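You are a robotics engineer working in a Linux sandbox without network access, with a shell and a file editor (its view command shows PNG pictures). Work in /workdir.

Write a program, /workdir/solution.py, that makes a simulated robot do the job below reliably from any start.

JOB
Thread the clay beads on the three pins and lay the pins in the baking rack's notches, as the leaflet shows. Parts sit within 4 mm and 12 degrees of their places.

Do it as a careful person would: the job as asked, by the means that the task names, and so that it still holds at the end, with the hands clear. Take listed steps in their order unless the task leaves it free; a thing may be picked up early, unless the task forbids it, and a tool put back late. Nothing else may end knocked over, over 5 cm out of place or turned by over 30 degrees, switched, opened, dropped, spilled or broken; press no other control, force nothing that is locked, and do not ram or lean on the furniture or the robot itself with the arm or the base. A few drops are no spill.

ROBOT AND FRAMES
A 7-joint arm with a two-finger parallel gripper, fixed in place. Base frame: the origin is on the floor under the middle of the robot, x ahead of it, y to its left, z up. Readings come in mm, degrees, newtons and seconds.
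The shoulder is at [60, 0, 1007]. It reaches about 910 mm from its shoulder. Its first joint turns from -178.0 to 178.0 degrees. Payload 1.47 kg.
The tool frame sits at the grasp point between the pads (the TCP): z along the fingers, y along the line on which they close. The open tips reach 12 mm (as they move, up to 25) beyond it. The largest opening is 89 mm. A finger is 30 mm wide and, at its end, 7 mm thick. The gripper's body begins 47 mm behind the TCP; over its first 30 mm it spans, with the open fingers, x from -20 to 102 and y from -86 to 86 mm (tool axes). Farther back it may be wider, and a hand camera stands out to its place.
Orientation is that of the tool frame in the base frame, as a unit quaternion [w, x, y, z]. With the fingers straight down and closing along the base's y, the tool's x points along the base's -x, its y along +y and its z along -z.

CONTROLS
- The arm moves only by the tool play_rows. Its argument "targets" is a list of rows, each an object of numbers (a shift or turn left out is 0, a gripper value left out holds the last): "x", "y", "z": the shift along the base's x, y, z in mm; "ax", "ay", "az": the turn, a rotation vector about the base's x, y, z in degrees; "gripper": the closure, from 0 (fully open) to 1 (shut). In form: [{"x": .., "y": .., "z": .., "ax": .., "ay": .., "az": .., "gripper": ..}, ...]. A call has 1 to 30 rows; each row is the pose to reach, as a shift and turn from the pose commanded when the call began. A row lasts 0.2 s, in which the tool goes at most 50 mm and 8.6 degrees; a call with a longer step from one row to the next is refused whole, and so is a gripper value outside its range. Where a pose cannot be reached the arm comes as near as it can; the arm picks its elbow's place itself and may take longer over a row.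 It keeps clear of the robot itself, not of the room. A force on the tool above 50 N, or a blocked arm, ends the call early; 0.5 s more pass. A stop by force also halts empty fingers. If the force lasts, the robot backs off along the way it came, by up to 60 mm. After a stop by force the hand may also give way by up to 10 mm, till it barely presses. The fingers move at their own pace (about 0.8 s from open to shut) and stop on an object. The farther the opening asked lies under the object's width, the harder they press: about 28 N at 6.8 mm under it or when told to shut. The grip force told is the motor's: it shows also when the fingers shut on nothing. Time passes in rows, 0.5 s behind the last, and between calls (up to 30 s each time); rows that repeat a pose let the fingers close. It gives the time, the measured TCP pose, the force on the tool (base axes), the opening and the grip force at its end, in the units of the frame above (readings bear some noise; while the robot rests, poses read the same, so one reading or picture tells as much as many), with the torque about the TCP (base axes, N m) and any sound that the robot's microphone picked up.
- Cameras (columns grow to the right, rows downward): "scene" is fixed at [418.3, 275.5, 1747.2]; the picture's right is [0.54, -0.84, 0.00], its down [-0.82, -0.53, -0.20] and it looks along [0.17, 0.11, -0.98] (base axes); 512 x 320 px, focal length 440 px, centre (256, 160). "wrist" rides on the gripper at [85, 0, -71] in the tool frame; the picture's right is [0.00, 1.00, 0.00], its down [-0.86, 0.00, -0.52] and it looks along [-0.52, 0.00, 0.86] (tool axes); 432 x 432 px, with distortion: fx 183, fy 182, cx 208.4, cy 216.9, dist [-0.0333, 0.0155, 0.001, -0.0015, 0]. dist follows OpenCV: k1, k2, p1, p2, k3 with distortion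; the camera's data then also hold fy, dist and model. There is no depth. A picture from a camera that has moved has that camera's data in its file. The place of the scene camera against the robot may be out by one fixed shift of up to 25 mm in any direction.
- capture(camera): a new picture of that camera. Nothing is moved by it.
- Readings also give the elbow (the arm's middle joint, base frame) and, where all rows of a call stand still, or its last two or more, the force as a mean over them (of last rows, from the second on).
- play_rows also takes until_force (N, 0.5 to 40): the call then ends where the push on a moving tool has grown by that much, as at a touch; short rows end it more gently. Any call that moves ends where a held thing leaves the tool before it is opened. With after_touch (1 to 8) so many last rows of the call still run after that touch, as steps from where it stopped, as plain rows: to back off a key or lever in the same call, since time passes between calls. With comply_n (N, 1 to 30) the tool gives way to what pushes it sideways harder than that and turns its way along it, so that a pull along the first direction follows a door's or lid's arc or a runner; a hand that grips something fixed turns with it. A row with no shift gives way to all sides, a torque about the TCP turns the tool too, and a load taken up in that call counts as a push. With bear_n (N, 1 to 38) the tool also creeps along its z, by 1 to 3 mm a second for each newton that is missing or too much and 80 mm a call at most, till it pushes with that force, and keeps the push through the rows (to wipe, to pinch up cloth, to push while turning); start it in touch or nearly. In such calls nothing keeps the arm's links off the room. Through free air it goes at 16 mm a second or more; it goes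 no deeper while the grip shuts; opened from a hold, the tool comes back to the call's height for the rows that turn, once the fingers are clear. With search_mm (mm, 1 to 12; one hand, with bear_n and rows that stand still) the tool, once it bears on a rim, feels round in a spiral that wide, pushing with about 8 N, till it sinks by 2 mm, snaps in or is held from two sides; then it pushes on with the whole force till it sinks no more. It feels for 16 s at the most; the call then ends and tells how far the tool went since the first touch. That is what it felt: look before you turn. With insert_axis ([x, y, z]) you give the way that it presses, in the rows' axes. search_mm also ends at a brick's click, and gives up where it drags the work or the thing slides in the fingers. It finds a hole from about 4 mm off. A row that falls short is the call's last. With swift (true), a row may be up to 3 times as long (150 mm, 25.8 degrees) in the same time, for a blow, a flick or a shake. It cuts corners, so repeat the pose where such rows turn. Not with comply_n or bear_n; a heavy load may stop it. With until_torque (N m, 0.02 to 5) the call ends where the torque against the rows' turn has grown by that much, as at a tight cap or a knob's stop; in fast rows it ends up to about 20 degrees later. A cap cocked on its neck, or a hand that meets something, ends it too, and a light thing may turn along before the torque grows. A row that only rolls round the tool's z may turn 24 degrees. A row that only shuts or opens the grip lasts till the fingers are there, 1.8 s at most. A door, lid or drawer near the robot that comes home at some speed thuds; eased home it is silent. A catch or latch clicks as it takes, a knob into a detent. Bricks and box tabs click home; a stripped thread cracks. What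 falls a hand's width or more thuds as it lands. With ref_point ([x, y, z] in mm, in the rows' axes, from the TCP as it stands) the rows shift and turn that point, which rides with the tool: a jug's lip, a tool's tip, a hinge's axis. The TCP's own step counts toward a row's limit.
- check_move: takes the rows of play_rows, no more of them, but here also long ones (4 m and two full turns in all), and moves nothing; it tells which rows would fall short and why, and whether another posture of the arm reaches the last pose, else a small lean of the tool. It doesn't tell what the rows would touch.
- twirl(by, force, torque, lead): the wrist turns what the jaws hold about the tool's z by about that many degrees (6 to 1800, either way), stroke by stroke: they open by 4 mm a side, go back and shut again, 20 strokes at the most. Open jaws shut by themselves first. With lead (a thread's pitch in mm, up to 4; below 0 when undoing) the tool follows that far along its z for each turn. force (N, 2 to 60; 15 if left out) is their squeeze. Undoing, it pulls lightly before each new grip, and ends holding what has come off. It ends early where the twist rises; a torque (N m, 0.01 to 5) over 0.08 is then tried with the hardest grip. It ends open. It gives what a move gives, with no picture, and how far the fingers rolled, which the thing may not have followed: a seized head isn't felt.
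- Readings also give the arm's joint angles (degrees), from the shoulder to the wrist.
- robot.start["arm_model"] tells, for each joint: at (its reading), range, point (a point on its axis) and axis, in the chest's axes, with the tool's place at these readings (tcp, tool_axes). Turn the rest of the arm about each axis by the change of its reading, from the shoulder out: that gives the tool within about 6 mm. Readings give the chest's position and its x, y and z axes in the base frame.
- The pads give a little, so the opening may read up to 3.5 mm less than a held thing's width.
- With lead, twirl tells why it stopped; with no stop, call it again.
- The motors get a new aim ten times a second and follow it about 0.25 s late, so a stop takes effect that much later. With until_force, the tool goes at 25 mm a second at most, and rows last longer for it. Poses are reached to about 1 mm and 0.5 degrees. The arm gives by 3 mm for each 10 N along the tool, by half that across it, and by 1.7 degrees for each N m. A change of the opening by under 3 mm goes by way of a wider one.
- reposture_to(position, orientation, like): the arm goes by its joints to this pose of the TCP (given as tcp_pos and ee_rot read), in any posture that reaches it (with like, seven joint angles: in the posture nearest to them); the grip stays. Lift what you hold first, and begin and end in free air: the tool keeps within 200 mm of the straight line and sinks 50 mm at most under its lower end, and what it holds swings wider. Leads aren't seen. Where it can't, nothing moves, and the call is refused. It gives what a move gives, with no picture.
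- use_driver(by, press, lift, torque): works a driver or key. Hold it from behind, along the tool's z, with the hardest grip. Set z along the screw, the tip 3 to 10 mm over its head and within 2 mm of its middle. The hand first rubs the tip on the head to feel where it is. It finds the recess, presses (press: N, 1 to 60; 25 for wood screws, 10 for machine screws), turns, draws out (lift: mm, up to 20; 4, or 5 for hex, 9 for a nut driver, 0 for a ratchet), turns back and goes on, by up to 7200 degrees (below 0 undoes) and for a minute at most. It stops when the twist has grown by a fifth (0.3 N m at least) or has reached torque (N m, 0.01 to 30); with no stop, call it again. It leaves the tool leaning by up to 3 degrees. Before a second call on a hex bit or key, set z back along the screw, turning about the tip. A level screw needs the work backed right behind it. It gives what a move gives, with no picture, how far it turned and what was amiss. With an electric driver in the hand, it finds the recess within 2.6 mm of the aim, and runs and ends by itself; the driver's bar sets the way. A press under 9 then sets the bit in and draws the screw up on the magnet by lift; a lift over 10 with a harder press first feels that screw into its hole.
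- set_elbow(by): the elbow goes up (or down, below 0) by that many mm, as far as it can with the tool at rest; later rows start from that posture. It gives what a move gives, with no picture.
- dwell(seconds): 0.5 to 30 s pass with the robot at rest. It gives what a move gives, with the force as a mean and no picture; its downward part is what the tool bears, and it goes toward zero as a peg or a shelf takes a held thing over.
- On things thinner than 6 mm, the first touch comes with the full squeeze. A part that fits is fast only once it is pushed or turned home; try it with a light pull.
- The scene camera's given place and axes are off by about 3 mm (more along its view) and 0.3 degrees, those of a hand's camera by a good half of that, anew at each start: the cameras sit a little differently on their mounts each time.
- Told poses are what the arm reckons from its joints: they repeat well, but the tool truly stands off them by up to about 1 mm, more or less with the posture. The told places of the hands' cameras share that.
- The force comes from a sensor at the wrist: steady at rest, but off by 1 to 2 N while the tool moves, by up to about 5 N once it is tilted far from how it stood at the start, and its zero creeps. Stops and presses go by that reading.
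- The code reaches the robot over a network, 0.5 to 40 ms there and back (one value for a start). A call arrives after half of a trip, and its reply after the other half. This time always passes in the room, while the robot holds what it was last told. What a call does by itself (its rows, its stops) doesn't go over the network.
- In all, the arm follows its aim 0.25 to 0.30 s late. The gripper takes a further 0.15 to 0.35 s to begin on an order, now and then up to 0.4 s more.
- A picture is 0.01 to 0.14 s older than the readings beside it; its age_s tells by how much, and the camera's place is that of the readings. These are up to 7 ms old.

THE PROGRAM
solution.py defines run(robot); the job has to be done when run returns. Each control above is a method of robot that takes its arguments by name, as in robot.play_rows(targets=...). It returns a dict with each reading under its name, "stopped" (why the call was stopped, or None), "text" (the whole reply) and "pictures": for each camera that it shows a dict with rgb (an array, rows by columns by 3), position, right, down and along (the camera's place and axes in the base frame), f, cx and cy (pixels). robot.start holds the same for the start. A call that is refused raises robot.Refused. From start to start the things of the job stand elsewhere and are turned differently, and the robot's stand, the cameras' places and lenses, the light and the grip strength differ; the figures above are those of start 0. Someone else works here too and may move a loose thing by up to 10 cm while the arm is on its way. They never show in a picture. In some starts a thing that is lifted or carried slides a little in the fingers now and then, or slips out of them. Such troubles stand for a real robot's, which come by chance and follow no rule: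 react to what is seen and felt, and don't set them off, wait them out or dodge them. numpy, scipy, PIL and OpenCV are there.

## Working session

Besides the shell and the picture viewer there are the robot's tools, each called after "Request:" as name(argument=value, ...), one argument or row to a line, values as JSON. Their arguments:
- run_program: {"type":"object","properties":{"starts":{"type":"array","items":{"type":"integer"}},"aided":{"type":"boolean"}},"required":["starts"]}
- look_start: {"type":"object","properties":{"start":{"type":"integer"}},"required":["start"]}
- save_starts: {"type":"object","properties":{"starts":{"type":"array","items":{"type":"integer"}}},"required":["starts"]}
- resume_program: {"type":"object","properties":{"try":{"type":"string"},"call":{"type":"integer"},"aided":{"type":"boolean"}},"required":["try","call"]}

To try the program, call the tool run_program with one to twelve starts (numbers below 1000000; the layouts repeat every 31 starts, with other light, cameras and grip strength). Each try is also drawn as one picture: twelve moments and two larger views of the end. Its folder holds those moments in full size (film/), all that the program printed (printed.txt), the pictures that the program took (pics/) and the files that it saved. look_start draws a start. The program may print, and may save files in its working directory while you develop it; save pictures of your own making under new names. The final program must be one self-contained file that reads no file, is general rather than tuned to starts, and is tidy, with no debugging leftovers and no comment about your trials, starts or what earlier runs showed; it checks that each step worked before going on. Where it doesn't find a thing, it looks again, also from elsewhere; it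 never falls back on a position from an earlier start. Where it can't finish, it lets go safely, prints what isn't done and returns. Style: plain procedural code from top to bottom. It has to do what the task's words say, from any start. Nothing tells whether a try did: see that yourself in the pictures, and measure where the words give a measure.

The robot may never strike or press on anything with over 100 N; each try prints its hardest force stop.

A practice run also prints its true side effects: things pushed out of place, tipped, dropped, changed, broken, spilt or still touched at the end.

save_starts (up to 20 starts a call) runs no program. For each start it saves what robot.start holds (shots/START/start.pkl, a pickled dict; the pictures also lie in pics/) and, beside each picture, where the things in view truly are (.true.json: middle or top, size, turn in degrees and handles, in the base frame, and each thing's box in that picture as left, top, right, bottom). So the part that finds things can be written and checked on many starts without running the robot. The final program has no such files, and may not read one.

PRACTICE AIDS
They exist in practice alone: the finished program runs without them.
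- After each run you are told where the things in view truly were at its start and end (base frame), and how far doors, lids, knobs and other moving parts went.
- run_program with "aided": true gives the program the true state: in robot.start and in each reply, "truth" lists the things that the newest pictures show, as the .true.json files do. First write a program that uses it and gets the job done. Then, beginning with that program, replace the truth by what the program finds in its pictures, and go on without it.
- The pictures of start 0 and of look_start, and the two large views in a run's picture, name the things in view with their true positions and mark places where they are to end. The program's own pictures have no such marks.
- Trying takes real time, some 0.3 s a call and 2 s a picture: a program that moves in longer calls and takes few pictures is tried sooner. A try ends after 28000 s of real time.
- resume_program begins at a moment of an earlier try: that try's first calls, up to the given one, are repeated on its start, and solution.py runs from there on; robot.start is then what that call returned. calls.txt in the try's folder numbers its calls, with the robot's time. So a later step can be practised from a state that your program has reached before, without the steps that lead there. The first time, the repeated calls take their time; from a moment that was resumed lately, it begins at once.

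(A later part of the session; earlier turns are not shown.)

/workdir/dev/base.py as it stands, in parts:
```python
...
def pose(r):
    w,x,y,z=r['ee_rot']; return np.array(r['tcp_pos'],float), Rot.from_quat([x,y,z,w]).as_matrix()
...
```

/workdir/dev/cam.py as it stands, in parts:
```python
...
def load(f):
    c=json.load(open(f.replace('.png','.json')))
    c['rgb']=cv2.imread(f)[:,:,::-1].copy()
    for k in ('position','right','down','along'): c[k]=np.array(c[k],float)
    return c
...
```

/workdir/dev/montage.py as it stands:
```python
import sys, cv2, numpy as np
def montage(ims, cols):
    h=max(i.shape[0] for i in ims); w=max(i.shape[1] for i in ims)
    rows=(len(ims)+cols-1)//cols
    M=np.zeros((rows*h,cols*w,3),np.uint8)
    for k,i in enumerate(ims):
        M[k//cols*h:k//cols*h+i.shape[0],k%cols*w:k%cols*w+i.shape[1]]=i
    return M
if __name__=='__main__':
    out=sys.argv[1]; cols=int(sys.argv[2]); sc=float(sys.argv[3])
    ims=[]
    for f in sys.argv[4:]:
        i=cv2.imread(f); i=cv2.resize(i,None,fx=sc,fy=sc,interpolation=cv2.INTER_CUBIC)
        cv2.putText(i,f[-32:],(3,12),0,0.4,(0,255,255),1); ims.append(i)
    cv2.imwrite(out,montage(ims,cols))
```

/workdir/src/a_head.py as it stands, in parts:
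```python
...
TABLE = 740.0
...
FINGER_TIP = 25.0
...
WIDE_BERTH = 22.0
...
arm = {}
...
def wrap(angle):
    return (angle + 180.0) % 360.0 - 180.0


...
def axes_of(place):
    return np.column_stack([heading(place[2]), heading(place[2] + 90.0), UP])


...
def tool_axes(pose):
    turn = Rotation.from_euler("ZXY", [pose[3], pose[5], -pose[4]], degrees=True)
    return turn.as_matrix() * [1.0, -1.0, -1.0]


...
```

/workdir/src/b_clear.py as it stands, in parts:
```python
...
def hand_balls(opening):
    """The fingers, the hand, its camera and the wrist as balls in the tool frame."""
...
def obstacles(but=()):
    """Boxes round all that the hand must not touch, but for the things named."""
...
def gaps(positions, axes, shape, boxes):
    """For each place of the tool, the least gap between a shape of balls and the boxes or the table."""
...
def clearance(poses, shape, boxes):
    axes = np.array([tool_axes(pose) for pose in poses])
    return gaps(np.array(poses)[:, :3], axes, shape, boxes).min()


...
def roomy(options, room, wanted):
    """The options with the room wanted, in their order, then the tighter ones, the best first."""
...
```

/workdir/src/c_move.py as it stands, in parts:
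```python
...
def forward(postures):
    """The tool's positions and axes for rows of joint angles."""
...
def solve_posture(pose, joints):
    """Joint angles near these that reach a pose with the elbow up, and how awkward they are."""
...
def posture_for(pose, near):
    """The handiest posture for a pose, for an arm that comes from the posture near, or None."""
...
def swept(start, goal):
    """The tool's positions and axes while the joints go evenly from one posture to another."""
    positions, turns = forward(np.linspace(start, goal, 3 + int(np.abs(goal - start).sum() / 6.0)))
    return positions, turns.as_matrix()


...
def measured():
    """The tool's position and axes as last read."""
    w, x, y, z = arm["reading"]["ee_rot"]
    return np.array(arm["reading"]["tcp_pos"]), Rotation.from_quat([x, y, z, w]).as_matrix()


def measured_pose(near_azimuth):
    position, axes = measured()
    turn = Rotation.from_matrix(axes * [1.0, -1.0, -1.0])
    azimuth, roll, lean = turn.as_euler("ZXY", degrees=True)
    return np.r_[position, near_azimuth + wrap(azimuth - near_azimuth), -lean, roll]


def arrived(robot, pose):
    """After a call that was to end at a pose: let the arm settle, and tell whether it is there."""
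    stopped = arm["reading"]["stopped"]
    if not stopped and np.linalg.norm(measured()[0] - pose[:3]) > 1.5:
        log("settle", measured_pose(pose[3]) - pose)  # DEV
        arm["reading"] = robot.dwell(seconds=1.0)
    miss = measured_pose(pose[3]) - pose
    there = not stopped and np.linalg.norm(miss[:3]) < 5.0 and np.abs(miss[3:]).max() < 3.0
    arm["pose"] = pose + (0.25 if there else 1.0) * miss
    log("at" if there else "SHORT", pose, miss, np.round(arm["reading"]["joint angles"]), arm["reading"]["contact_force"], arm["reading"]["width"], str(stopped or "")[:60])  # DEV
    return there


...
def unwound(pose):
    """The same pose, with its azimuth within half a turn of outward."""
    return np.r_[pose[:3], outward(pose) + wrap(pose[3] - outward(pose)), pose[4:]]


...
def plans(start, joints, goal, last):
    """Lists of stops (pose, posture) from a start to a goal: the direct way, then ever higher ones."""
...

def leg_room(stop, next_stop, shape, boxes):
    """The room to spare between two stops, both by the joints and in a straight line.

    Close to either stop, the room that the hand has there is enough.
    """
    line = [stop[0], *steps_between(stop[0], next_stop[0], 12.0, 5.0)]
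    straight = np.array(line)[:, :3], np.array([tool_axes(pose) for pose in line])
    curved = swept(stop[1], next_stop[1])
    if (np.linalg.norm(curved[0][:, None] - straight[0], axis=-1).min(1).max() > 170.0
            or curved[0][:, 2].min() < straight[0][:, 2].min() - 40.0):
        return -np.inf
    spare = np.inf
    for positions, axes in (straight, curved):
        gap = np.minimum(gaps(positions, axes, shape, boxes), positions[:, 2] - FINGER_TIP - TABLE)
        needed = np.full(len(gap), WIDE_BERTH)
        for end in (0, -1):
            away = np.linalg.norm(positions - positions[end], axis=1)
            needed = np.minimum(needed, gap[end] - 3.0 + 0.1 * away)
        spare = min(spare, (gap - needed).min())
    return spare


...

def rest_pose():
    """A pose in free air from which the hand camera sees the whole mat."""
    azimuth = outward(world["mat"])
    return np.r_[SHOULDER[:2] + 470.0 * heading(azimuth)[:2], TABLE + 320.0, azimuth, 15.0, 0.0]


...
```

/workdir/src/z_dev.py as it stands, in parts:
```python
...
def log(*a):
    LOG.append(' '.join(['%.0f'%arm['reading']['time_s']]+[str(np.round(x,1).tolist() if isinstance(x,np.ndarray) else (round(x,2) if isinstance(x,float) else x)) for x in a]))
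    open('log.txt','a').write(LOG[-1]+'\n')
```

```bash
cd /workdir && cat dev/aided.py dev/shots.py dev/cam.py dev/ev.sh
```

```text
import pickle
SHOTS=[]
def snap(robot,label):
    r=robot.capture(camera='wrist'); p=dict(r['pictures']['wrist'])
    p['label']=label; p['truth']=r['truth']; p['tcp']=measured(); p['width']=arm['reading']['width']
    p['png']=cv2.imencode('.png',p.pop('rgb'))[1]; p['world']=pickle.loads(pickle.dumps(world)); SHOTS.append(p)
    for t in r['truth']:
        if 'clay bead' in t['name'] and t['centre'][2]<755 and label not in ('rest','survey'):
            if not any(b['colour'] in t['name'] and np.linalg.norm(b['centre']-t['centre'])<3 for b in world['beads']):
                same=[b for b in world['beads'] if b['colour'] in t['name'] and not any(b['colour'] in u['name'] and np.linalg.norm(b['centre']-u['centre'])<3 for u in r['truth'])]
                if same:
                    b=min(same,key=lambda b:np.linalg.norm(b['centre']-t['centre']))
                    if np.linalg.norm(b['centre']-t['centre'])<110 and t['tilt']<20: log('MOVED bead',label,b['centre'],t); b['centre']=np.array(t['centre'])
    update(r['truth'],label)
    return r['truth']
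def T(tr,name,near=None):
    c=[t for t in tr if name in t['name']]
    if near is not None: c.sort(key=lambda t:np.linalg.norm(np.array(t['centre'])-near))
    return c[0] if c else None
def inhand(tr,name,what):
    p,R=measured(); t=T(tr,name,p)
    if t: log('HELD',what,R.T@(np.array(t['centre'])-p),t['tilt'],t['centre'],arm['reading']['width'])
    else: log('HELD',what,'unseen',arm['reading']['width'])
def cam_pose(point,az,lean=31.0): return tool_pose(np.asarray(point,float),CAMERA_ON_TOOL,az,lean)
def bead_hold(lean):
    a=8.0/(np.cos(np.radians(lean))+np.sin(np.radians(lean)))
    return np.array([a-15,0,25-a])
def update(tr,label=''):
    for k in ('rack','block'):
        t=T(tr,k)
        if t:
            n=[*t['centre'][:2],t['yaw']]
            if k in world and np.abs(np.array(n)-world[k]).max()>1.5: log('MOVED',k,label,world[k],n)
            world[k]=np.array(n)
def look_over(robot,point,height,label):
    shape=hand_balls(arm['reading']['width']); boxes=obstacles()
    opts=sorted(itertools.product(range(-90,91,30),(5,20,35),(0,30,60,100)),key=lambda o:abs(o[0])/3+o[1]+o[2])
    opts=[cam_pose(np.r_[point[:2],TABLE+height+h]-(l-5)*3*heading(outward(point)+a),outward(point)+a,l) for a,l,h in opts]
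    for g in roomy(opts,lambda g:min(clearance([g],shape,boxes),spare_reach(g)),20):
        if travel(robot,g): break
    return snap(robot,label)
def lost(robot,name):
    log('LOST',name,arm['reading']['text']); set_opening(robot,38); travel(robot,rest_pose()); tr=snap(robot,'lostrest')
    for t in tr:
        if name in t['name']:
            log('  is',t)
            if t['tilt']>20 and t['centre'][2]>700: look_over(robot,np.array(t['centre']),190,'lying')
def run(robot):
    try: job(robot)
    finally: pickle.dump(SHOTS,open('shots.pkl','wb'))
def job(robot):
    read_start(robot)
    tr=robot.start['truth']; pins=np.array([t['centre'] for t in tr if 'pin' in t['name']]).mean(0)
    world.update(mat=np.array([650,pins[1]-200,0.]) if pins[1]<400 else np.array([570,455,45.]),laid=[],beads=[],standing={y:[] for y in HOLE_YS})
    leave_start(robot)
    tr=snap(robot,'rest')
    t=T(tr,'leaflet')
    if t and pins[1]<400: world['mat']=np.array([t['centre'][0]-252,t['centre'][1]-15,0.])
    log('mat',world['mat'],t)
    seen={}
    for y in (150,0,-170):
        c=from_place(world['mat'],[-160,y,310]); travel(robot,cam_pose(c,outward(c),20)); tr=snap(robot,'survey')
        for t in tr:
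            if 'clay bead' in t['name']: seen[tuple(t['centre'])]=t
    world['beads']=[dict(colour=t['name'].split()[0],centre=np.array(t['centre'])) for t in seen.values()]
    log('beads',len(world['beads']))
    set_opening(robot,38)
    look_over(robot,from_place(world['block'],[0,0,0]),270,'block')
    for notch,colours in LEAFLET:
        hole=min(world['standing'],key=lambda y:np.linalg.norm(from_place(world['block'],[0,y,0])[:2]-SHOULDER[:2]))
        for colour in colours:
            bead=[b for b in world['beads'] if b['colour']==colour][0]
            for attempt in range(4):
                c=bead['centre']; shape=hand_balls(38); boxes=obstacles([bead])
                opts=sorted(itertools.product(range(-100,101,10),(45,50,40,55,35,60,30)),key=lambda o:abs(o[0])+6*abs(o[1]-45))
                opts=[tool_pose(c,bead_hold(l),outward(c)+a,l) for a,l in opts]
                room=lambda g:min(clearance([raised(g,h) for h in (0,12,25,45,70)],shape,boxes),spare_reach(g)-5,spare_reach(raised(g,70))-5)
                for g in roomy(opts,room,8):
                    if travel(robot,raised(g,50),[g]): break
                else: log('NO GRASP'); return
                log('grasp',colour,g,room(g))
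                tr=snap(robot,'hover '+colour); t=T(tr,colour+' clay bead',c)
                if t is None or np.linalg.norm(t['centre']-c)>3:
                    log('MOVED target',c,t)
                    if t is None: travel(robot,rest_pose()); t=T(snap(robot,'rest2'),colour+' clay bead',c)
                    bead['centre']=np.array(t['centre']); continue
                move(robot,[raised(g,25)]); move(robot,[g],step=5,touch=5)
                w=set_opening(robot,0)
                if w<15: log('MISSED'); set_opening(robot,38); move(robot,[raised(g,50)]); snap(robot,'missed'); continue
                break
            world['beads']=[b for b in world['beads'] if b is not bead]
            move(robot,[raised(g,50)]); inhand(snap(robot,'lifted '+colour),colour+' clay bead','lifted')
            if arm['reading']['width']<15: lost(robot,colour); continue
            lean=g[4]; hold=bead_hold(lean); n=len(world['standing'][hole])
            tip=from_place(world['block'],[0,hole,STANDING_TIP]); boxes=obstacles([hole]); shape=hand_balls(36)
            depth=STANDING_TIP-STANDING_COLLAR-20*n-10-5
            opts=[tool_pose(tip,hold,outward(tip)+a,lean) for a in sorted(range(-100,101,10),key=lambda a:abs(abs(a)-35)+15*(a>0))]
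            def sides(g): return [shifted(g,UP*25+85*heading(g[3]+a)) for a in (145,-145)]
            room=lambda g:min(clearance([raised(g,h) for h in np.linspace(-depth,30,6)]+sides(g),shape,boxes),spare_reach(raised(g,30))-5,*[spare_reach(v)-5 for v in sides(g)])
            for g in roomy(opts,room,10):
                views=sides(g)
                if travel(robot,views[0],[views[1],raised(g,20),raised(g,-depth)]): break
            else: log('NO THREAD'); return
            tr=snap(robot,'side '+colour); inhand(tr,colour+' clay bead','side')
            move(robot,[views[1]]); tr=snap(robot,'side '+colour)
            if arm['reading']['width']<15: lost(robot,colour); continue
            p,R=measured(); t=T(tr,colour+' clay bead',p); h=R.T@(np.array(t['centre'])-p); h[1]=0
            if np.linalg.norm(h-hold)>2 or t['tilt']>3: log('SLID',h,t); hold=h; lean=lean
            tip=from_place(world['block'],[0,hole,STANDING_TIP]); tip=np.array(T(tr,'baking pin',tip)['centre'])+UP*68
            g=tool_pose(tip,hold,g[3],lean)
            move(robot,[raised(g,25),raised(g,16)]); tr=snap(robot,'above '+colour); inhand(tr,colour+' clay bead','above')
            if arm['reading']['width']<15: lost(robot,colour); continue
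            ok=move(robot,[raised(g,-depth)],step=5,touch=4); log('THREAD',ok,arm['pose'][2]-g[2])
            if arm['pose'][2]-g[2]>-15: log('BLOCKED'); snap(robot,'blocked'); return
            set_opening(robot,38); world['standing'][hole].append(colour)
            move(robot,[raised(g,25),views[0]]); tr=snap(robot,'threaded '+colour); log('ON',T(tr,colour+' clay bead',tip))
        move(robot,[views[1]]); snap(robot,'threaded2')
        look_over(robot,from_place(world['rack'],[0,0,0]),200,'rack'); rack=world['rack']
        tip=from_place(world['block'],[0,hole,STANDING_TIP]); boxes=obstacles([hole]); G=np.array([-15.,0,13]); cover=13
        done=False
        for lean,a,roll,wind in sorted(itertools.product((80,75,85,70),range(-60,61,15),(0,15,-15,30,-30),(0,)),key=lambda o:abs(o[0]-79)+abs(o[1])+abs(o[2])+40*o[3]):
            G[2]=17
            g=tool_pose(tip-UP*cover,G,outward(tip)+a,lean); pre=shifted(g,UP*25-50*heading(g[3]))
            seat=from_place(rack,[PIN_TIP_X+1.0-cover,notch,LYING_AXIS]); rel=wrap(rack[2]-outward(seat))
            if wind:
                if abs(rel)<150: continue
                rel-=360*np.sign(rel)
            lay=tool_pose(seat,G,outward(seat)+rel,lean-90,roll)
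            if min(spare_reach(g),spare_reach(raised(g,60)),spare_reach(raised(lay,40)))<8: continue
            shape=hand_balls(20)
            if clearance(steps_between(pre,g,10,5),shape,boxes)<6 or clearance([lay,raised(lay,20),raised(lay,45)],shape,obstacles([hole,'rack']))<5: continue
            d=tool_axes(g).T@UP; load=[balls(G-d*118,G-d*20,10.,10)]; full=np.vstack([hand_balls(4),*load])
            up=shifted(g,UP*75-10*heading(g[3])); mid=np.r_[SHOULDER[:2]+520*heading(outward(tip))[:2],TABLE+245,outward(tip),lean-75,0]
            q=posture_for(up,np.array(arm['reading']['joint angles']))
            if q is None: continue
            r1=route(up,q,mid,full,boxes)
            if r1 is None: continue
            r2=route(mid,r1[-1][1],raised(lay,45),full,boxes)
            if r2 is None or np.isinf(solve_posture(lay,r2[-1][1])[1]): continue
            log('try lay',lean,a,roll,wind,len(r1),len(r2))
            if travel(robot,pre,[g,up]): done=True; break
        if not done: log('NO LAY'); return
        set_opening(robot,20); snap(robot,'prepin'); move(robot,[g],step=5,touch=4); set_opening(robot,0)
        del world['standing'][hole]
        move(robot,[raised(g,30),up],step=12); inhand(snap(robot,'pinlift'),'baking pin','lift')
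        assert travel(robot,mid,load=load); inhand(snap(robot,'pinmid'),'baking pin','mid'); assert travel(robot,raised(lay,45),[lay],load=load); tr=snap(robot,'pinover'); inhand(tr,'baking pin','over')
        if arm['reading']['width']<2: lost(robot,'pin'); return
        if np.abs(world['rack']-rack).max()>3: log('RACK MOVED UNDER PIN'); return
        move(robot,[raised(lay,20)],step=15); ok=move(robot,[raised(lay,1)],step=4,touch=4); log('LAY',ok,arm['pose'][2]-lay[2])
        set_opening(robot,20); move(robot,[raised(lay,45)],step=15); world['laid'].append(notch); set_opening(robot,32)
        tr=look_over(robot,from_place(rack,[0,notch,0]),180,'laid')
        def report(tr):
            out=[]
            for t in tr:
                q=to_place(world['rack'],t['centre'])
                if abs(q[1]-notch)<15 and abs(q[0])<45 and 'rack' not in t['name']: out+=[t['name'].split()[0],q]
            log('LAID',*out)
        report(tr)
        c=from_place(rack,[9.5,notch,33]); shape=hand_balls(30); boxes=obstacles(['rack']); H=np.array([0,0,19.])
        opts=[tool_pose(c,H,outward(c)+wrap(rack[2]+f-outward(c)),0,r) for r in (0,10,-10,20,-20) for f in sorted((0,180),key=lambda f:abs(wrap(rack[2]+f-outward(c))))]
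        room=lambda g:min(clearance([g,raised(g,20),raised(g,40)],shape,boxes),spare_reach(raised(g,35))-5)
        for g in roomy(opts,room,5):
            if travel(robot,raised(g,35),[g]): break
        else: log('NO SPREAD'); continue
        move(robot,[g],step=5,touch=4); set_opening(robot,17); move(robot,[shifted(g,3.5*heading(rack[2]))],step=1,touch=5); set_opening(robot,30); move(robot,[raised(g,35)],step=15)
        report(look_over(robot,from_place(rack,[0,notch,0]),180,'spread'))
        set_opening(robot,38)
    look_over(robot,from_place(world['rack'],[0,0,0]),200,'end'); log('DONE')
import pickle,numpy as np,cv2,glob,sys
sys.path.insert(0,'/workdir/dev')
from montage import montage
def loadshots(run):
    f=glob.glob('/workdir/runs/%s*/shots.pkl'%run)[0]
    S=pickle.load(open(f,'rb'))
    for s in S:
        s['rgb']=cv2.imdecode(s['png'],1)
        for k in ('position','right','down','along'): s[k]=np.array(s[k],float)
    return S
def show(S,idx,out,cols=3,sc=1.0,crop=None,gain=1.3):
    ims=[]
    for i in idx:
        im=S[i]['rgb'][:,:,::-1]
        if crop: im=im[crop[1]:crop[3],crop[0]:crop[2]]
        im=cv2.resize(np.clip(im*gain,0,255).astype(np.uint8),None,fx=sc,fy=sc,interpolation=cv2.INTER_CUBIC)
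        cv2.putText(im,'%d %s'%(i,S[i]['label']),(3,12),0,0.45,(0,255,255),1); ims.append(im)
    cv2.imwrite('/workdir/view/'+out,montage(ims,cols))
if __name__=='__main__':
    S=loadshots(sys.argv[1])
    if len(sys.argv)==2: print([(i,s['label']) for i,s in enumerate(S)])
    else: show(S,[int(a) for a in sys.argv[4:]],'a.png',int(sys.argv[2]),float(sys.argv[3]))
import numpy as np, cv2, json
def load(f):
    c=json.load(open(f.replace('.png','.json')))
    c['rgb']=cv2.imread(f)[:,:,::-1].copy()
    for k in ('position','right','down','along'): c[k]=np.array(c[k],float)
    return c
def project(c,P):
    d=np.asarray(P,float)-c['position']
    z=d@c['along']; x=d@c['right']/z; y=d@c['down']/z
    if c.get('dist') is not None:
        k1,k2,p1,p2,k3=c['dist']; r2=x*x+y*y; g=1+k1*r2+k2*r2*r2+k3*r2**3
        x,y=x*g+2*p1*x*y+p2*(r2+2*x*x), y*g+p1*(r2+2*y*y)+2*p2*x*y
    return np.stack([c['cx']+c['f']*x,c['cy']+c.get('fy',c['f'])*y],-1)
def ray(c,uv):
    K=np.array([[c['f'],0,c['cx']],[0,c.get('fy',c['f']),c['cy']],[0,0,1.]])
    n=cv2.undistortPointsIter(np.array(uv,float).reshape(-1,1,2),K,np.array(c.get('dist',[0]*5),float),None,None,(3,30,1e-9)).reshape(-1,2)
    d=n[:,:1]*c['right']+n[:,1:]*c['down']+c['along']
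    return d/np.linalg.norm(d,axis=1,keepdims=True)
def rect(c,o,u,v,ur,vr,s,grid=10,gain=1.5):
    U,V=np.meshgrid(np.arange(ur[0],ur[1],1/s),np.arange(vr[1],vr[0],-1/s))
    uv=project(c,np.asarray(o)+U[...,None]*np.asarray(u)+V[...,None]*np.asarray(v)).astype(np.float32)
    im=cv2.remap(c['rgb'][:,:,::-1],uv[...,0],uv[...,1],cv2.INTER_CUBIC)
    im=np.clip(im*float(gain),0,255).astype(np.uint8).copy()
    if grid:
        for a in np.arange(np.ceil(ur[0]/grid)*grid,ur[1],grid):
            x=int(round((a-ur[0])*s)); im[::4,x]=(0,255,255); cv2.putText(im,'%d'%a,(x+1,10),0,.35,(0,255,255))
        for a in np.arange(np.ceil(vr[0]/grid)*grid,vr[1],grid):
            y=min(im.shape[0]-1,int(round((vr[1]-a)*s))); im[y,::4]=(0,255,255); cv2.putText(im,'%d'%a,(1,y-1),0,.35,(0,255,255))
    return im
#!/bin/bash
for d in /workdir/runs/$1*; do echo "== $(basename $d) settle $(grep -c settle $d/log.txt) refused $(grep -c REFUSED $d/log.txt) noroute $(grep -c 'no route' $d/log.txt)"; grep -E "MOVED|THREAD False|LAY F|NO |LOST|SLID|MISSED|BLOCK|  is|HELD over|SHORT|fall short" $d/log.txt | cut -c1-${2:-170}; done
```

Request:
resume_program(
  try="011_start6",
  call=89,
  aided=true,
)

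```text
start 6: the program ran to its end; ended at 178 s after 48 calls; force stops 0; side effects: none; picture: runs/012_start6/film.png
truly, at the start (base frame, mm): steel baking rack middle [608.0, -221.0, 763.0], turned 167.0 degrees; baking pin middle [579.0, -73.0, 818.0], turned -63.0 degrees; red clay bead middle [464.0, -132.0, 750.0], turned 34.0 degrees; white clay bead middle [580.0, -348.0, 750.0], turned -153.0 degrees; red clay bead middle [376.0, -121.0, 750.0], turned -92.0 degrees; baking pin middle [624.0, -50.0, 818.0], turned -63.0 degrees; blue clay bead middle [485.0, -233.0, 750.0], turned 92.0 degrees; yellow clay bead middle [419.0, -309.0, 750.0], turned 94.0 degrees; green clay bead middle [562.0, -412.0, 750.0], turned -140.0 degrees; baking pin middle [668.0, -28.0, 818.0], turned -63.0 degrees; orange clay bead middle [640.0, -385.0, 750.0], turned 150.0 degrees; purple clay bead middle [505.0, -45.0, 750.0], turned -18.0 degrees; white clay bead middle [502.0, -333.0, 750.0], turned -40.0 degrees; drilled pin block middle [624.0, -50.0, 754.0], turned -63.0 degrees; medium red clay log middle [625.0, 158.0, 760.0], turned 40.0 degrees; dark green clay log middle [541.0, 209.0, 760.0], turned -110.0 degrees
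truly, at the end (base frame, mm): steel baking rack middle [608.0, -221.0, 763.0], turned 167.0 degrees; baking pin middle [579.0, -73.0, 818.0], turned -57.0 degrees; red clay bead middle [464.0, -132.0, 750.0], turned 34.0 degrees; white clay bead middle [579.0, -73.0, 849.0], turned 174.0 degrees; red clay bead middle [376.0, -121.0, 750.0], turned -92.0 degrees; baking pin middle [624.0, -50.0, 818.0], turned -63.0 degrees; blue clay bead middle [485.0, -233.0, 750.0], turned 92.0 degrees; yellow clay bead middle [419.0, -309.0, 750.0], turned 94.0 degrees; green clay bead middle [562.0, -412.0, 750.0], turned -140.0 degrees; baking pin middle [668.0, -28.0, 818.0], turned -63.0 degrees; orange clay bead middle [578.0, -73.0, 809.0], turned 137.0 degrees; purple clay bead middle [579.0, -73.0, 829.0], turned -6.0 degrees; white clay bead middle [502.0, -333.0, 750.0], turned -40.0 degrees; drilled pin block middle [624.0, -50.0, 754.0], turned -63.0 degrees; medium red clay log middle [625.0, 158.0, 760.0], turned 40.0 degrees; bead leaflet middle [853.0, -146.0, 873.0], turned -89.0 degrees
cover 13 3.6
12 [579.0, -73.0, 829.0] 0 [-68.5   0.3  31.7] 3.6 [1.6, -1.9, 0.6] None
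dwell [579.0, -73.0, 829.0] 0 [-68.5   0.3  31.7] 3.6 [2.0, -2.3, 0.5] None
cover 13 3.6
12 [579.0, -73.0, 830.0] 0 [-67.8   0.3  31.7] 3.6 [1.9, -1.7, 0.5] None
dwell [579.0, -73.0, 830.0] 0 [-67.7   0.3  31.7] 3.6 [1.7, -1.8, 0.8] None
cover 11 3.6
12 [579.0, -73.0, 830.0] 0 [-70.   -0.5  31.7] 3.6 [1.5, -1.7, 0.2] None
dwell [579.0, -73.0, 830.0] 0 [-70.   -0.5  31.5] 3.6 [1.5, -1.4, 0.3] None
cover 9 3.6
12 [579.0, -73.0, 829.0] 0 [-72.3   0.3  32.8] 3.6 [1.9, -1.6, 0.4] None
dwell [579.0, -73.0, 830.0] 0 [-71.6   0.3  32.3] 3.6 [1.4, -1.8, 0.4] None
cover 7 3.6
12 [579.0, -73.0, 831.0] 0 [-73.1   0.1  32.7] 3.6 [1.7, -2.3, 0.3] None
dwell [579.0, -73.0, 831.0] 0 [-73.2   0.1  32.6] 3.6 [1.4, -2.3, 0.3] None
cover 16 3.6
12 [579.0, -73.0, 829.0] 0 [-65.9  -0.3  30.4] 3.6 [1.8, -2.1, 0.5] None
dwell [579.0, -73.0, 829.0] 0 [-65.6  -0.5  30.3] 3.6 [1.6, -2.1, 0.7] None
```

```bash
cd /workdir && python - <<'E'
import re
s=open('src/c_move.py').read()
old=s[s.index('def measured_pose'):s.index('def arrived')]
new='''def pose_of(position, axes, near_azimuth):
    azimuth, roll, lean = Rotation.from_matrix(axes * [1.0, -1.0, -1.0]).as_euler("ZXY", degrees=True)
    return np.r_[position, near_azimuth + wrap(azimuth - near_azimuth), -lean, roll]


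def measured_pose(near_azimuth):
    return pose_of(*measured(), near_azimuth)


def joint_angles():
    return np.array(arm["reading"]["joint angles"])


'''
s=s.replace(old,new)
old=s[s.index('def leg_room'):s.index('def rest_pose')]
new='''def leg_room(posture, next_posture, shape, boxes):
    """The room to spare between two postures. Close to either, the room that the hand has there is enough."""
    positions, axes = swept(posture, next_posture)
    line = np.linspace(positions[0], positions[-1], 30)
    if (np.linalg.norm(positions[:, None] - line, axis=-1).min(1).max() > 190.0
            or positions[:, 2].min() < line[:, 2].min() - 45.0):
        return -np.inf
    gap = np.minimum(gaps(positions, axes, shape, boxes), positions[:, 2] - FINGER_TIP - TABLE)
    needed = np.full(len(gap), WIDE_BERTH)
    for end in (0, -1):
        away = np.linalg.norm(positions - positions[end], axis=1)
        needed = np.minimum(needed, gap[end] - 3.0 + 0.1 * away)
    return (gap - needed).min()


def routes(start, joints, goal, shape, boxes):
    """The clear ways from a start to a goal, each as a list of stops."""
    def room(stops):
        vias = [clearance([pose], shape, boxes) - WIDE_BERTH for pose, _ in stops[1:-1]]
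        return 8.0 + min(vias + [leg_room(a[1], b[1], shape, boxes) for a, b in zip(stops, stops[1:])])

    last = posture_for(goal, joints)
    return roomy([] if last is None else plans(unwound(start), joints, unwound(goal), last), room, 8.0)


def go_by_joints(robot, pose, posture, halvings=2):
    """Go evenly to a posture. A way that is refused as a whole is taken in halves."""
    x, y, z, w = Rotation.from_matrix(tool_axes(pose)).as_quat()
    log("leg", np.round(posture))  # DEV
    try:
        arm["reading"] = robot.reposture_to(position=pose[:3].tolist(), like=posture.tolist(),
                                            orientation=[float(v) for v in (w, x, y, z)])
    except robot.Refused as refusal:
        log("REFUSED", pose, str(refusal)[:160])  # DEV
        middle = (joint_angles() + posture) / 2.0
        positions, turns = forward(middle[None])
        halfway = pose_of(positions[0], turns.as_matrix()[0], pose[3])
        return (halvings > 0 and go_by_joints(robot, halfway, middle, halvings - 1)
                and go_by_joints(robot, pose, posture, halvings - 1))
    return arrived(robot, pose)


def travel(robot, goal, then=(), load=()):
    """Take the hand to a pose from which it can go on through the poses in then.

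    load holds balls for what it carries. Tells whether the hand is there.
    """
    shape = np.vstack([hand_balls(arm["reading"]["width"]), *load])
    for attempt in range(3):
        ways = routes(arm["pose"], joint_angles(), goal, shape, obstacles())
        stops = next(itertools.islice(ways, attempt, None), None)
        if stops is None or any(np.isinf(solve_posture(pose, stops[-1][1])[1]) for pose in then):
            log("no route", goal, stops is None)  # DEV
            return False
        if all(go_by_joints(robot, pose, posture) for pose, posture in stops[1:]):
            arm["pose"][3] = goal[3] + wrap(arm["pose"][3] - goal[3])
            return True
        if arm["reading"]["stopped"]:
            return False
    return False


'''
s=s.replace(old,new)
open('src/c_move.py','w').write(s)
E
python dev/shots.py 008_start2 | cut -c1-1500; python dev/shots.py 008_start2 3 1.0 0 1 2 3 4 5
```

```text
[(0, 'rest'), (1, 'survey'), (2, 'survey'), (3, 'survey'), (4, 'block'), (5, 'hover orange'), (6, 'lifted orange'), (7, 'side orange'), (8, 'side orange'), (9, 'above orange'), (10, 'threaded orange'), (11, 'hover purple'), (12, 'lifted purple'), (13, 'side purple'), (14, 'side purple'), (15, 'above purple'), (16, 'threaded purple'), (17, 'hover white'), (18, 'lifted white'), (19, 'side white'), (20, 'side white'), (21, 'above white'), (22, 'threaded white'), (23, 'threaded2'), (24, 'rack'), (25, 'prepin'), (26, 'pinlift'), (27, 'pinover'), (28, 'laid'), (29, 'spread'), (30, 'hover blue'), (31, 'lifted blue'), (32, 'side blue'), (33, 'side blue'), (34, 'above blue'), (35, 'threaded blue'), (36, 'hover yellow'), (37, 'missed'), (38, 'hover yellow'), (39, 'lifted yellow'), (40, 'side yellow'), (41, 'side yellow'), (42, 'above yellow'), (43, 'threaded yellow'),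 (44, 'hover green'), (45, 'lifted green'), (46, 'side green'), (47, 'side green'), (48, 'above green'), (49, 'threaded green'), (50, 'threaded2'), (51, 'rack'), (52, 'prepin'), (53, 'pinlift'), (54, 'pinover'), (55, 'laid'), (56, 'spread'), (57, 'hover red'), (58, 'lifted red'), (59, 'side red'), (60, 'side red'), (61, 'above red'), (62, 'threaded red'), (63, 'hover white'), (64, 'lifted white'), (65, 'side white'), (66, 'side white'), (67, 'above white'), (68, 'threaded white'), (69, 'hover red'), (70, 'lifted red'), (71, 'side red'), (72, 'side red'), (73, 'above red'), (74, 'threaded red'), (75, 'threaded2'), (76, 'rac
```

View /workdir/view/a.png

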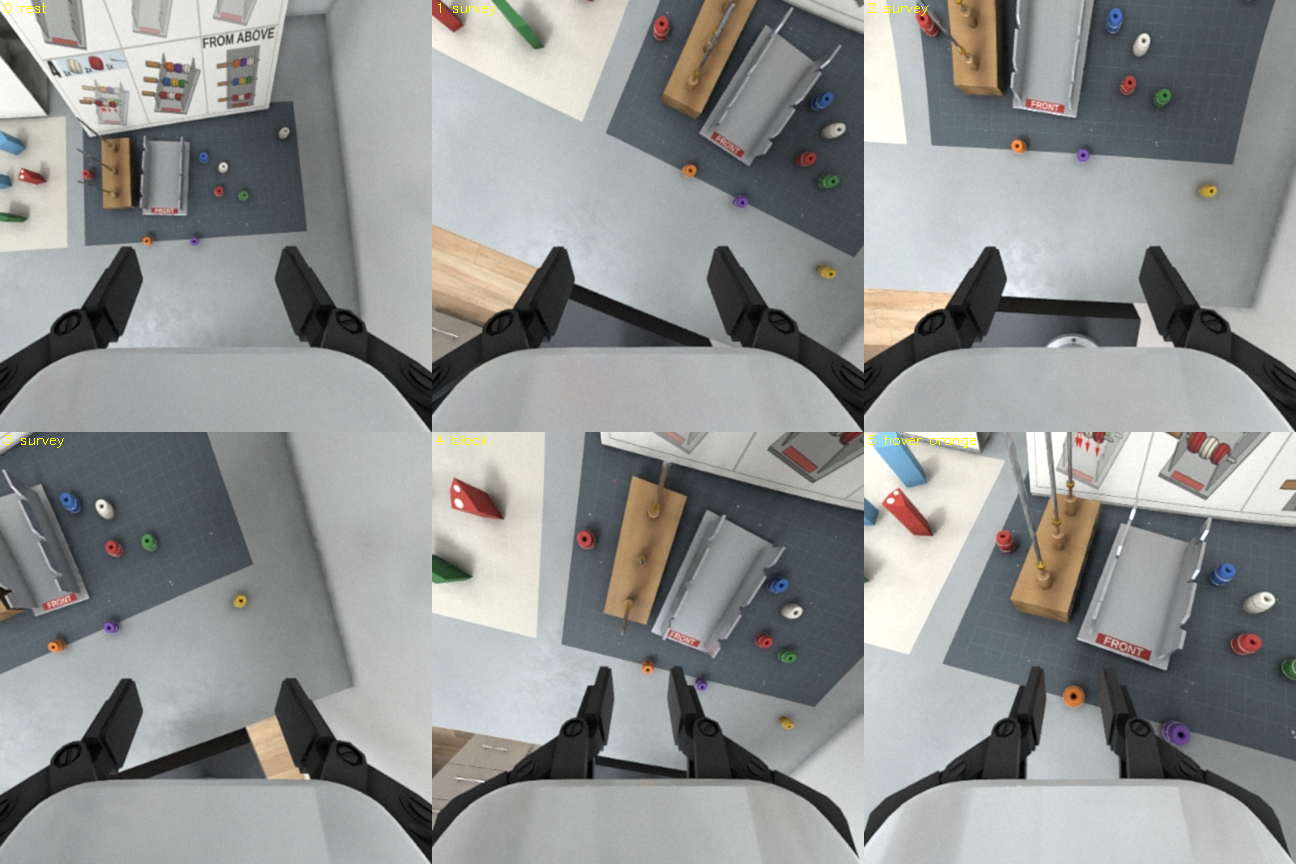

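```bash
cd /workdir && ls shots/0 shots/0/pics && python - <<'E'
import cv2,sys,numpy as np
sys.path.insert(0,'dev')
from montage import montage
ims=[]
for s in range(0,31):
    im=cv2.imread(f'shots/{s}/pics/000_scene.png'); im=cv2.resize(im,None,fx=.6,fy=.6,interpolation=cv2.INTER_AREA)
    cv2.putText(im,str(s),(3,14),0,.5,(0,0,255),2); ims.append(im)
cv2.imwrite('view/a.png',montage(ims,5))
E
```

```text
shots/0:
pics
start.pkl

shots/0/pics:
000_scene.json
000_scene.png
000_scene.true.json
000_wrist.json
000_wrist.png
000_wrist.true.json
```

View /workdir/view/a.png

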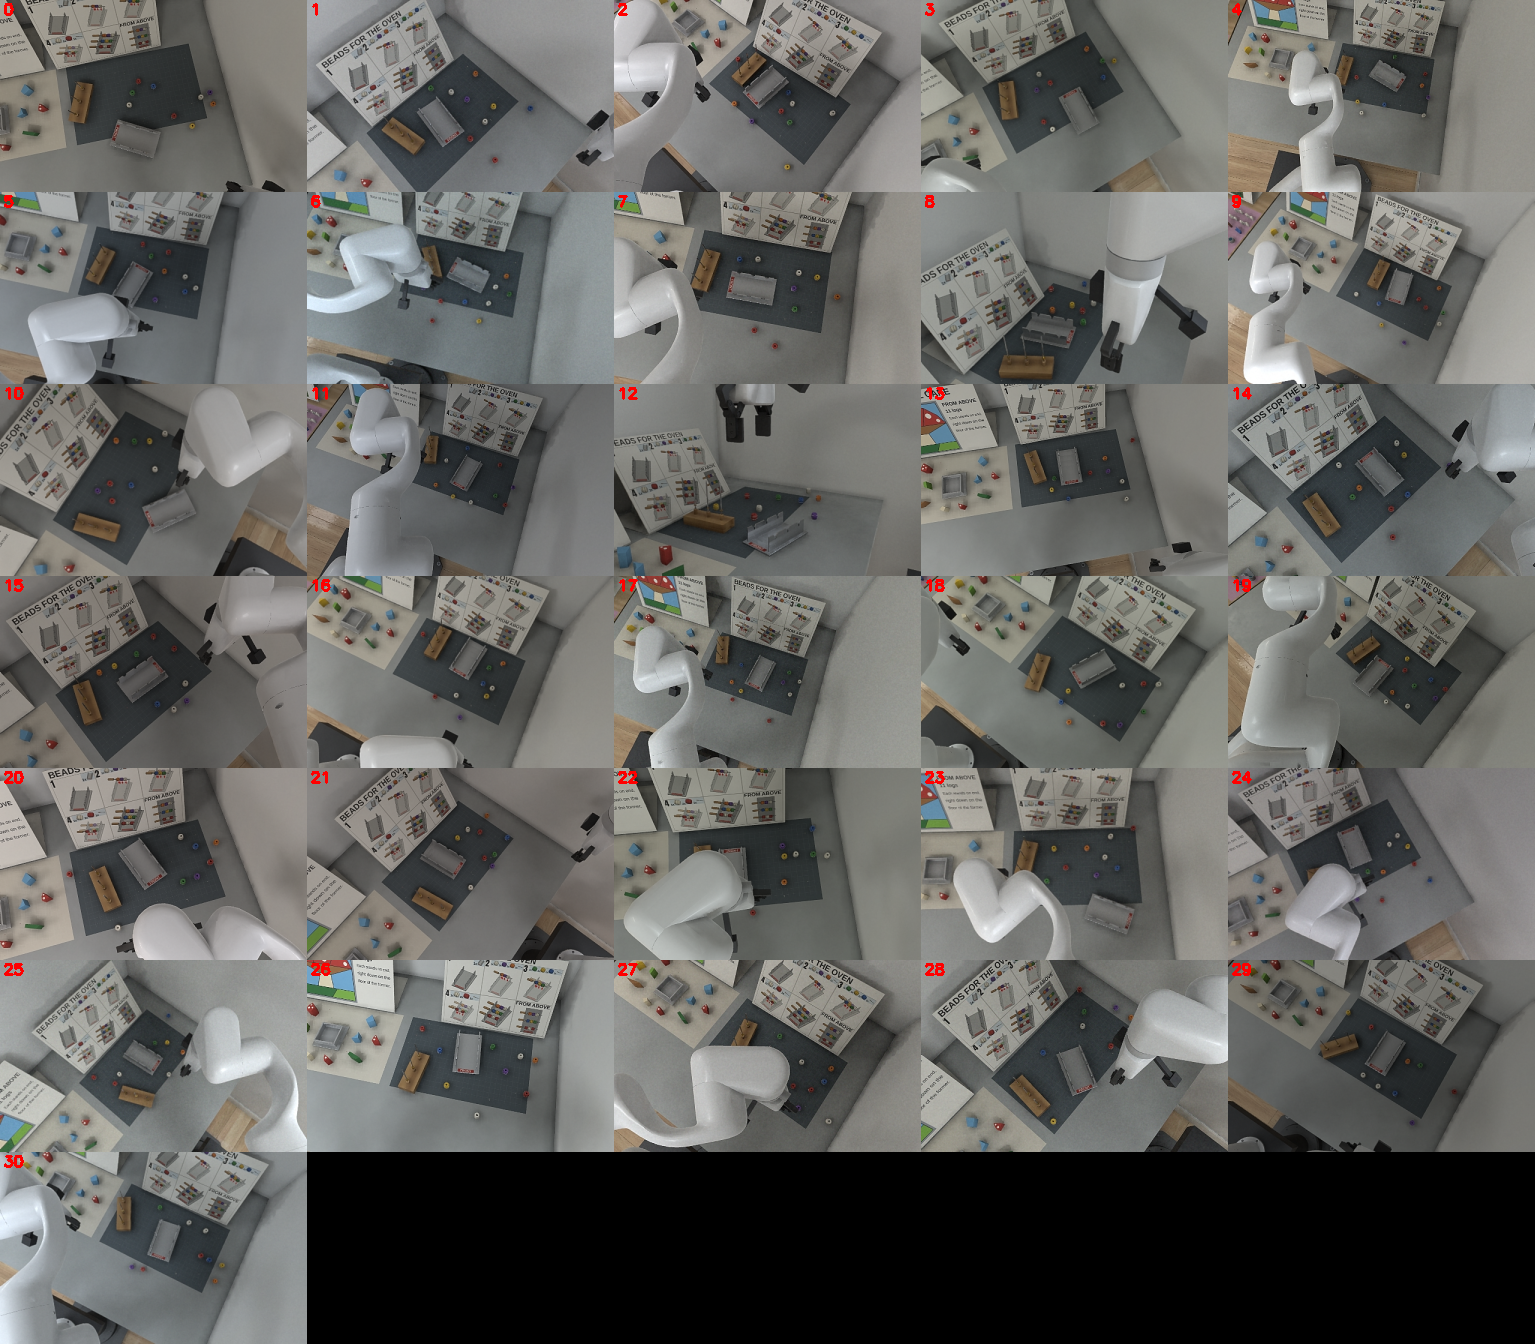

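```bash
cd /workdir && cat > src/d_see.py <<'E'


# ---------------------------------------------------------------- pictures

def project(view, points):
    """The columns and rows at which a view shows points."""
    offsets = np.asarray(points, float) - view["position"]
    depth = np.maximum(offsets @ view["along"], 1e-3)
    x = np.clip(offsets @ view["right"] / depth, -2.0, 2.0)
    y = np.clip(offsets @ view["down"] / depth, -2.0, 2.0)
    k1, k2, p1, p2, k3 = view["dist"]
    r2 = x * x + y * y
    radial = 1.0 + r2 * (k1 + r2 * (k2 + r2 * k3))
    columns = view["cx"] + view["f"] * (x * radial + 2.0 * p1 * x * y + p2 * (r2 + 2.0 * x * x))
    rows = view["cy"] + view["fy"] * (y * radial + 2.0 * p2 * x * y + p1 * (r2 + 2.0 * y * y))
    return np.stack([columns, rows], axis=-1)


def sample(image, pixels):
    """An image's values at columns and rows: NaN outside it and where the hand is in the way."""
    flat = pixels.reshape(-1, 2).astype(np.float32)
    padded = np.vstack([flat, np.zeros((-len(flat) % 512, 2), np.float32)]).reshape(-1, 512, 2)
    values = cv2.remap(image, padded, None, cv2.INTER_LINEAR, borderValue=(np.nan,) * 3)
    return values.reshape(-1, *image.shape[2:])[:len(flat)].reshape(pixels.shape[:-1] + image.shape[2:])


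def view_of(picture):
    """A camera's data with its picture, as floats."""
    view = {key: np.array(picture[key], float) for key in ("position", "right", "down", "along", "f", "cx", "cy")}
    view["fy"] = picture.get("fy") or picture["f"]
    view["dist"] = (0.0,) * 5 if picture.get("dist") is None else picture["dist"]
    view["rgb"] = np.asarray(picture["rgb"], np.float32) + 3.0
    return view


def grid(low, high, step):
    """Points that fill a box, given by its corners, as an array with the coordinates last."""
    lines = [np.arange(a, b + 1e-6, s) for a, b, s in zip(low, high, np.broadcast_to(step, len(low)))]
    return np.stack(np.meshgrid(*lines, indexing="ij"), axis=-1)


def climb(score, start, steps, finest):
    """Climb a score from a start, in ever finer steps. Gives the top and its score."""
    best, steps = np.array(start, float), np.array(steps, float)
    around = grid([-1] * len(best), [1] * len(best), 1).reshape(-1, len(best))
    for _ in range(60):
        trials = best + around * steps
        scores = score(trials)
        if scores.max() > scores[len(around) // 2]:
            best = trials[scores.argmax()]
        elif steps[0] > finest:
            steps = steps / 2.0
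        else:
            break
    return best, scores.max()


def placed(places, points):
    """Points of a thing in the base frame, for each of several places."""
    turn = np.radians(places[:, 2, None])
    x, y, z = np.asarray(points, float).T
    return np.stack([places[:, 0, None] + np.cos(turn) * x - np.sin(turn) * y,
                     places[:, 1, None] + np.sin(turn) * x + np.cos(turn) * y,
                     np.broadcast_to(TABLE + z, (len(places), len(z)))], axis=-1)


def best_rectangle(plan, points, half, band):
    """The place and score of the rectangle that best holds a plan's high values, with low ones round it."""
    step = points[1, 0, 0] - points[0, 0, 0]
    reach = step * np.ceil(np.hypot(*(half + band)) / step)
    offsets = grid((-reach, -reach, 0), (reach, reach, 0), step)[:, :, 0]
    best = (None, -np.inf)
    for yaw in np.arange(-90.0, 90.0, 3.0):
        outside = (np.abs(offsets @ axes_of([0, 0, yaw]))[..., :2] - half).max(-1)
        inner, outer = outside < 0.0, (outside >= 0.0) & (outside < band)
        kernel = (inner / inner.sum() - outer / outer.sum()).astype(np.float32)
        scores = cv2.filter2D(plan.astype(np.float32), -1, kernel, borderType=cv2.BORDER_CONSTANT)
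        if scores.max() > best[1]:
            best = (np.r_[points.reshape(-1, 3)[scores.argmax(), :2], yaw], scores.max())
    return best
E
cat > dev/lib.py <<'E'
import sys,pickle,glob,json,numpy as np,cv2
sys.path.insert(0,'/workdir/dev')
from montage import montage
src=''.join(open(f).read() for f in sorted(glob.glob('/workdir/src/[a-y]_*.py')))
exec(compile(src,'/workdir/src/all','exec'))
def log(*a): pass
def start_of(s): return pickle.load(open(f'/workdir/shots/{s}/start.pkl','rb'))
def truth_of(s):
    out={}
    for c in ('scene','wrist'):
        t=json.load(open(f'/workdir/shots/{s}/pics/000_{c}.true.json'))
        t=t if isinstance(t,list) else t.get('things',t.get('truth'))
        for x in t: out[(x['name'],tuple(x['centre']))]=x
    return list(out.values())
def loadshots(run):
    S=pickle.load(open(glob.glob('/workdir/runs/%s/shots.pkl'%run)[0],'rb'))
    for s in S: s['rgb']=cv2.imdecode(s['png'],1)
    return S
def bgr(rgb,gain=1.3): return np.ascontiguousarray(np.clip(np.nan_to_num(rgb)*gain,0,255).astype(np.uint8)[:,:,::-1])
def text(im,t,at=(3,12)): cv2.putText(im,str(t),at,0,0.45,(0,255,255),1); return im
def save(ims,cols,name='a.png'): cv2.imwrite('/workdir/view/'+name,montage(ims,cols))
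E
python - <<'E'
exec(open('dev/lib.py').read())
ims=[]
for s in (0,2,6,8,12,19,22,27):
    st=start_of(s); 
    P=grid((150,-800,TABLE),(1100,900,TABLE),5)[:,:,0]
    for c in ('scene','wrist'):
        v=view_of(st['pictures'][c]); r=sample(v['rgb'],project(v,P))
        ims.append(text(bgr(r[::-1,::-1]),f'{s} {c}'))
save(ims,4)
print({k:v for k,v in st['pictures']['wrist'].items() if k!='rgb'})
print({k:v for k,v in st['pictures']['scene'].items() if k!='rgb'})
E
```

```text
{'position': array([ 371.6,  -74.4, 1126.2]), 'right': array([-0.0025,  1.    ,  0.0012]), 'down': array([0.8559, 0.0015, 0.5171]), 'along': array([ 0.5171,  0.0024, -0.8559]), 'f': 183.0, 'cx': 208.4, 'cy': 216.9, 'fy': 182.0, 'dist': array([-0.0333,  0.0155,  0.001 , -0.0015,  0.    ]), 'model': 'radial', 'age_s': 0.025}
{'position': array([ 385.7, -138.8, 1682.1]), 'right': array([ 0.5802, -0.8145,  0.    ]), 'down': array([-0.7832, -0.5579, -0.2744]), 'along': array([ 0.2235,  0.1592, -0.9616]), 'f': 405.0, 'cx': 256.0, 'cy': 160.0, 'age_s': 0.02}
```

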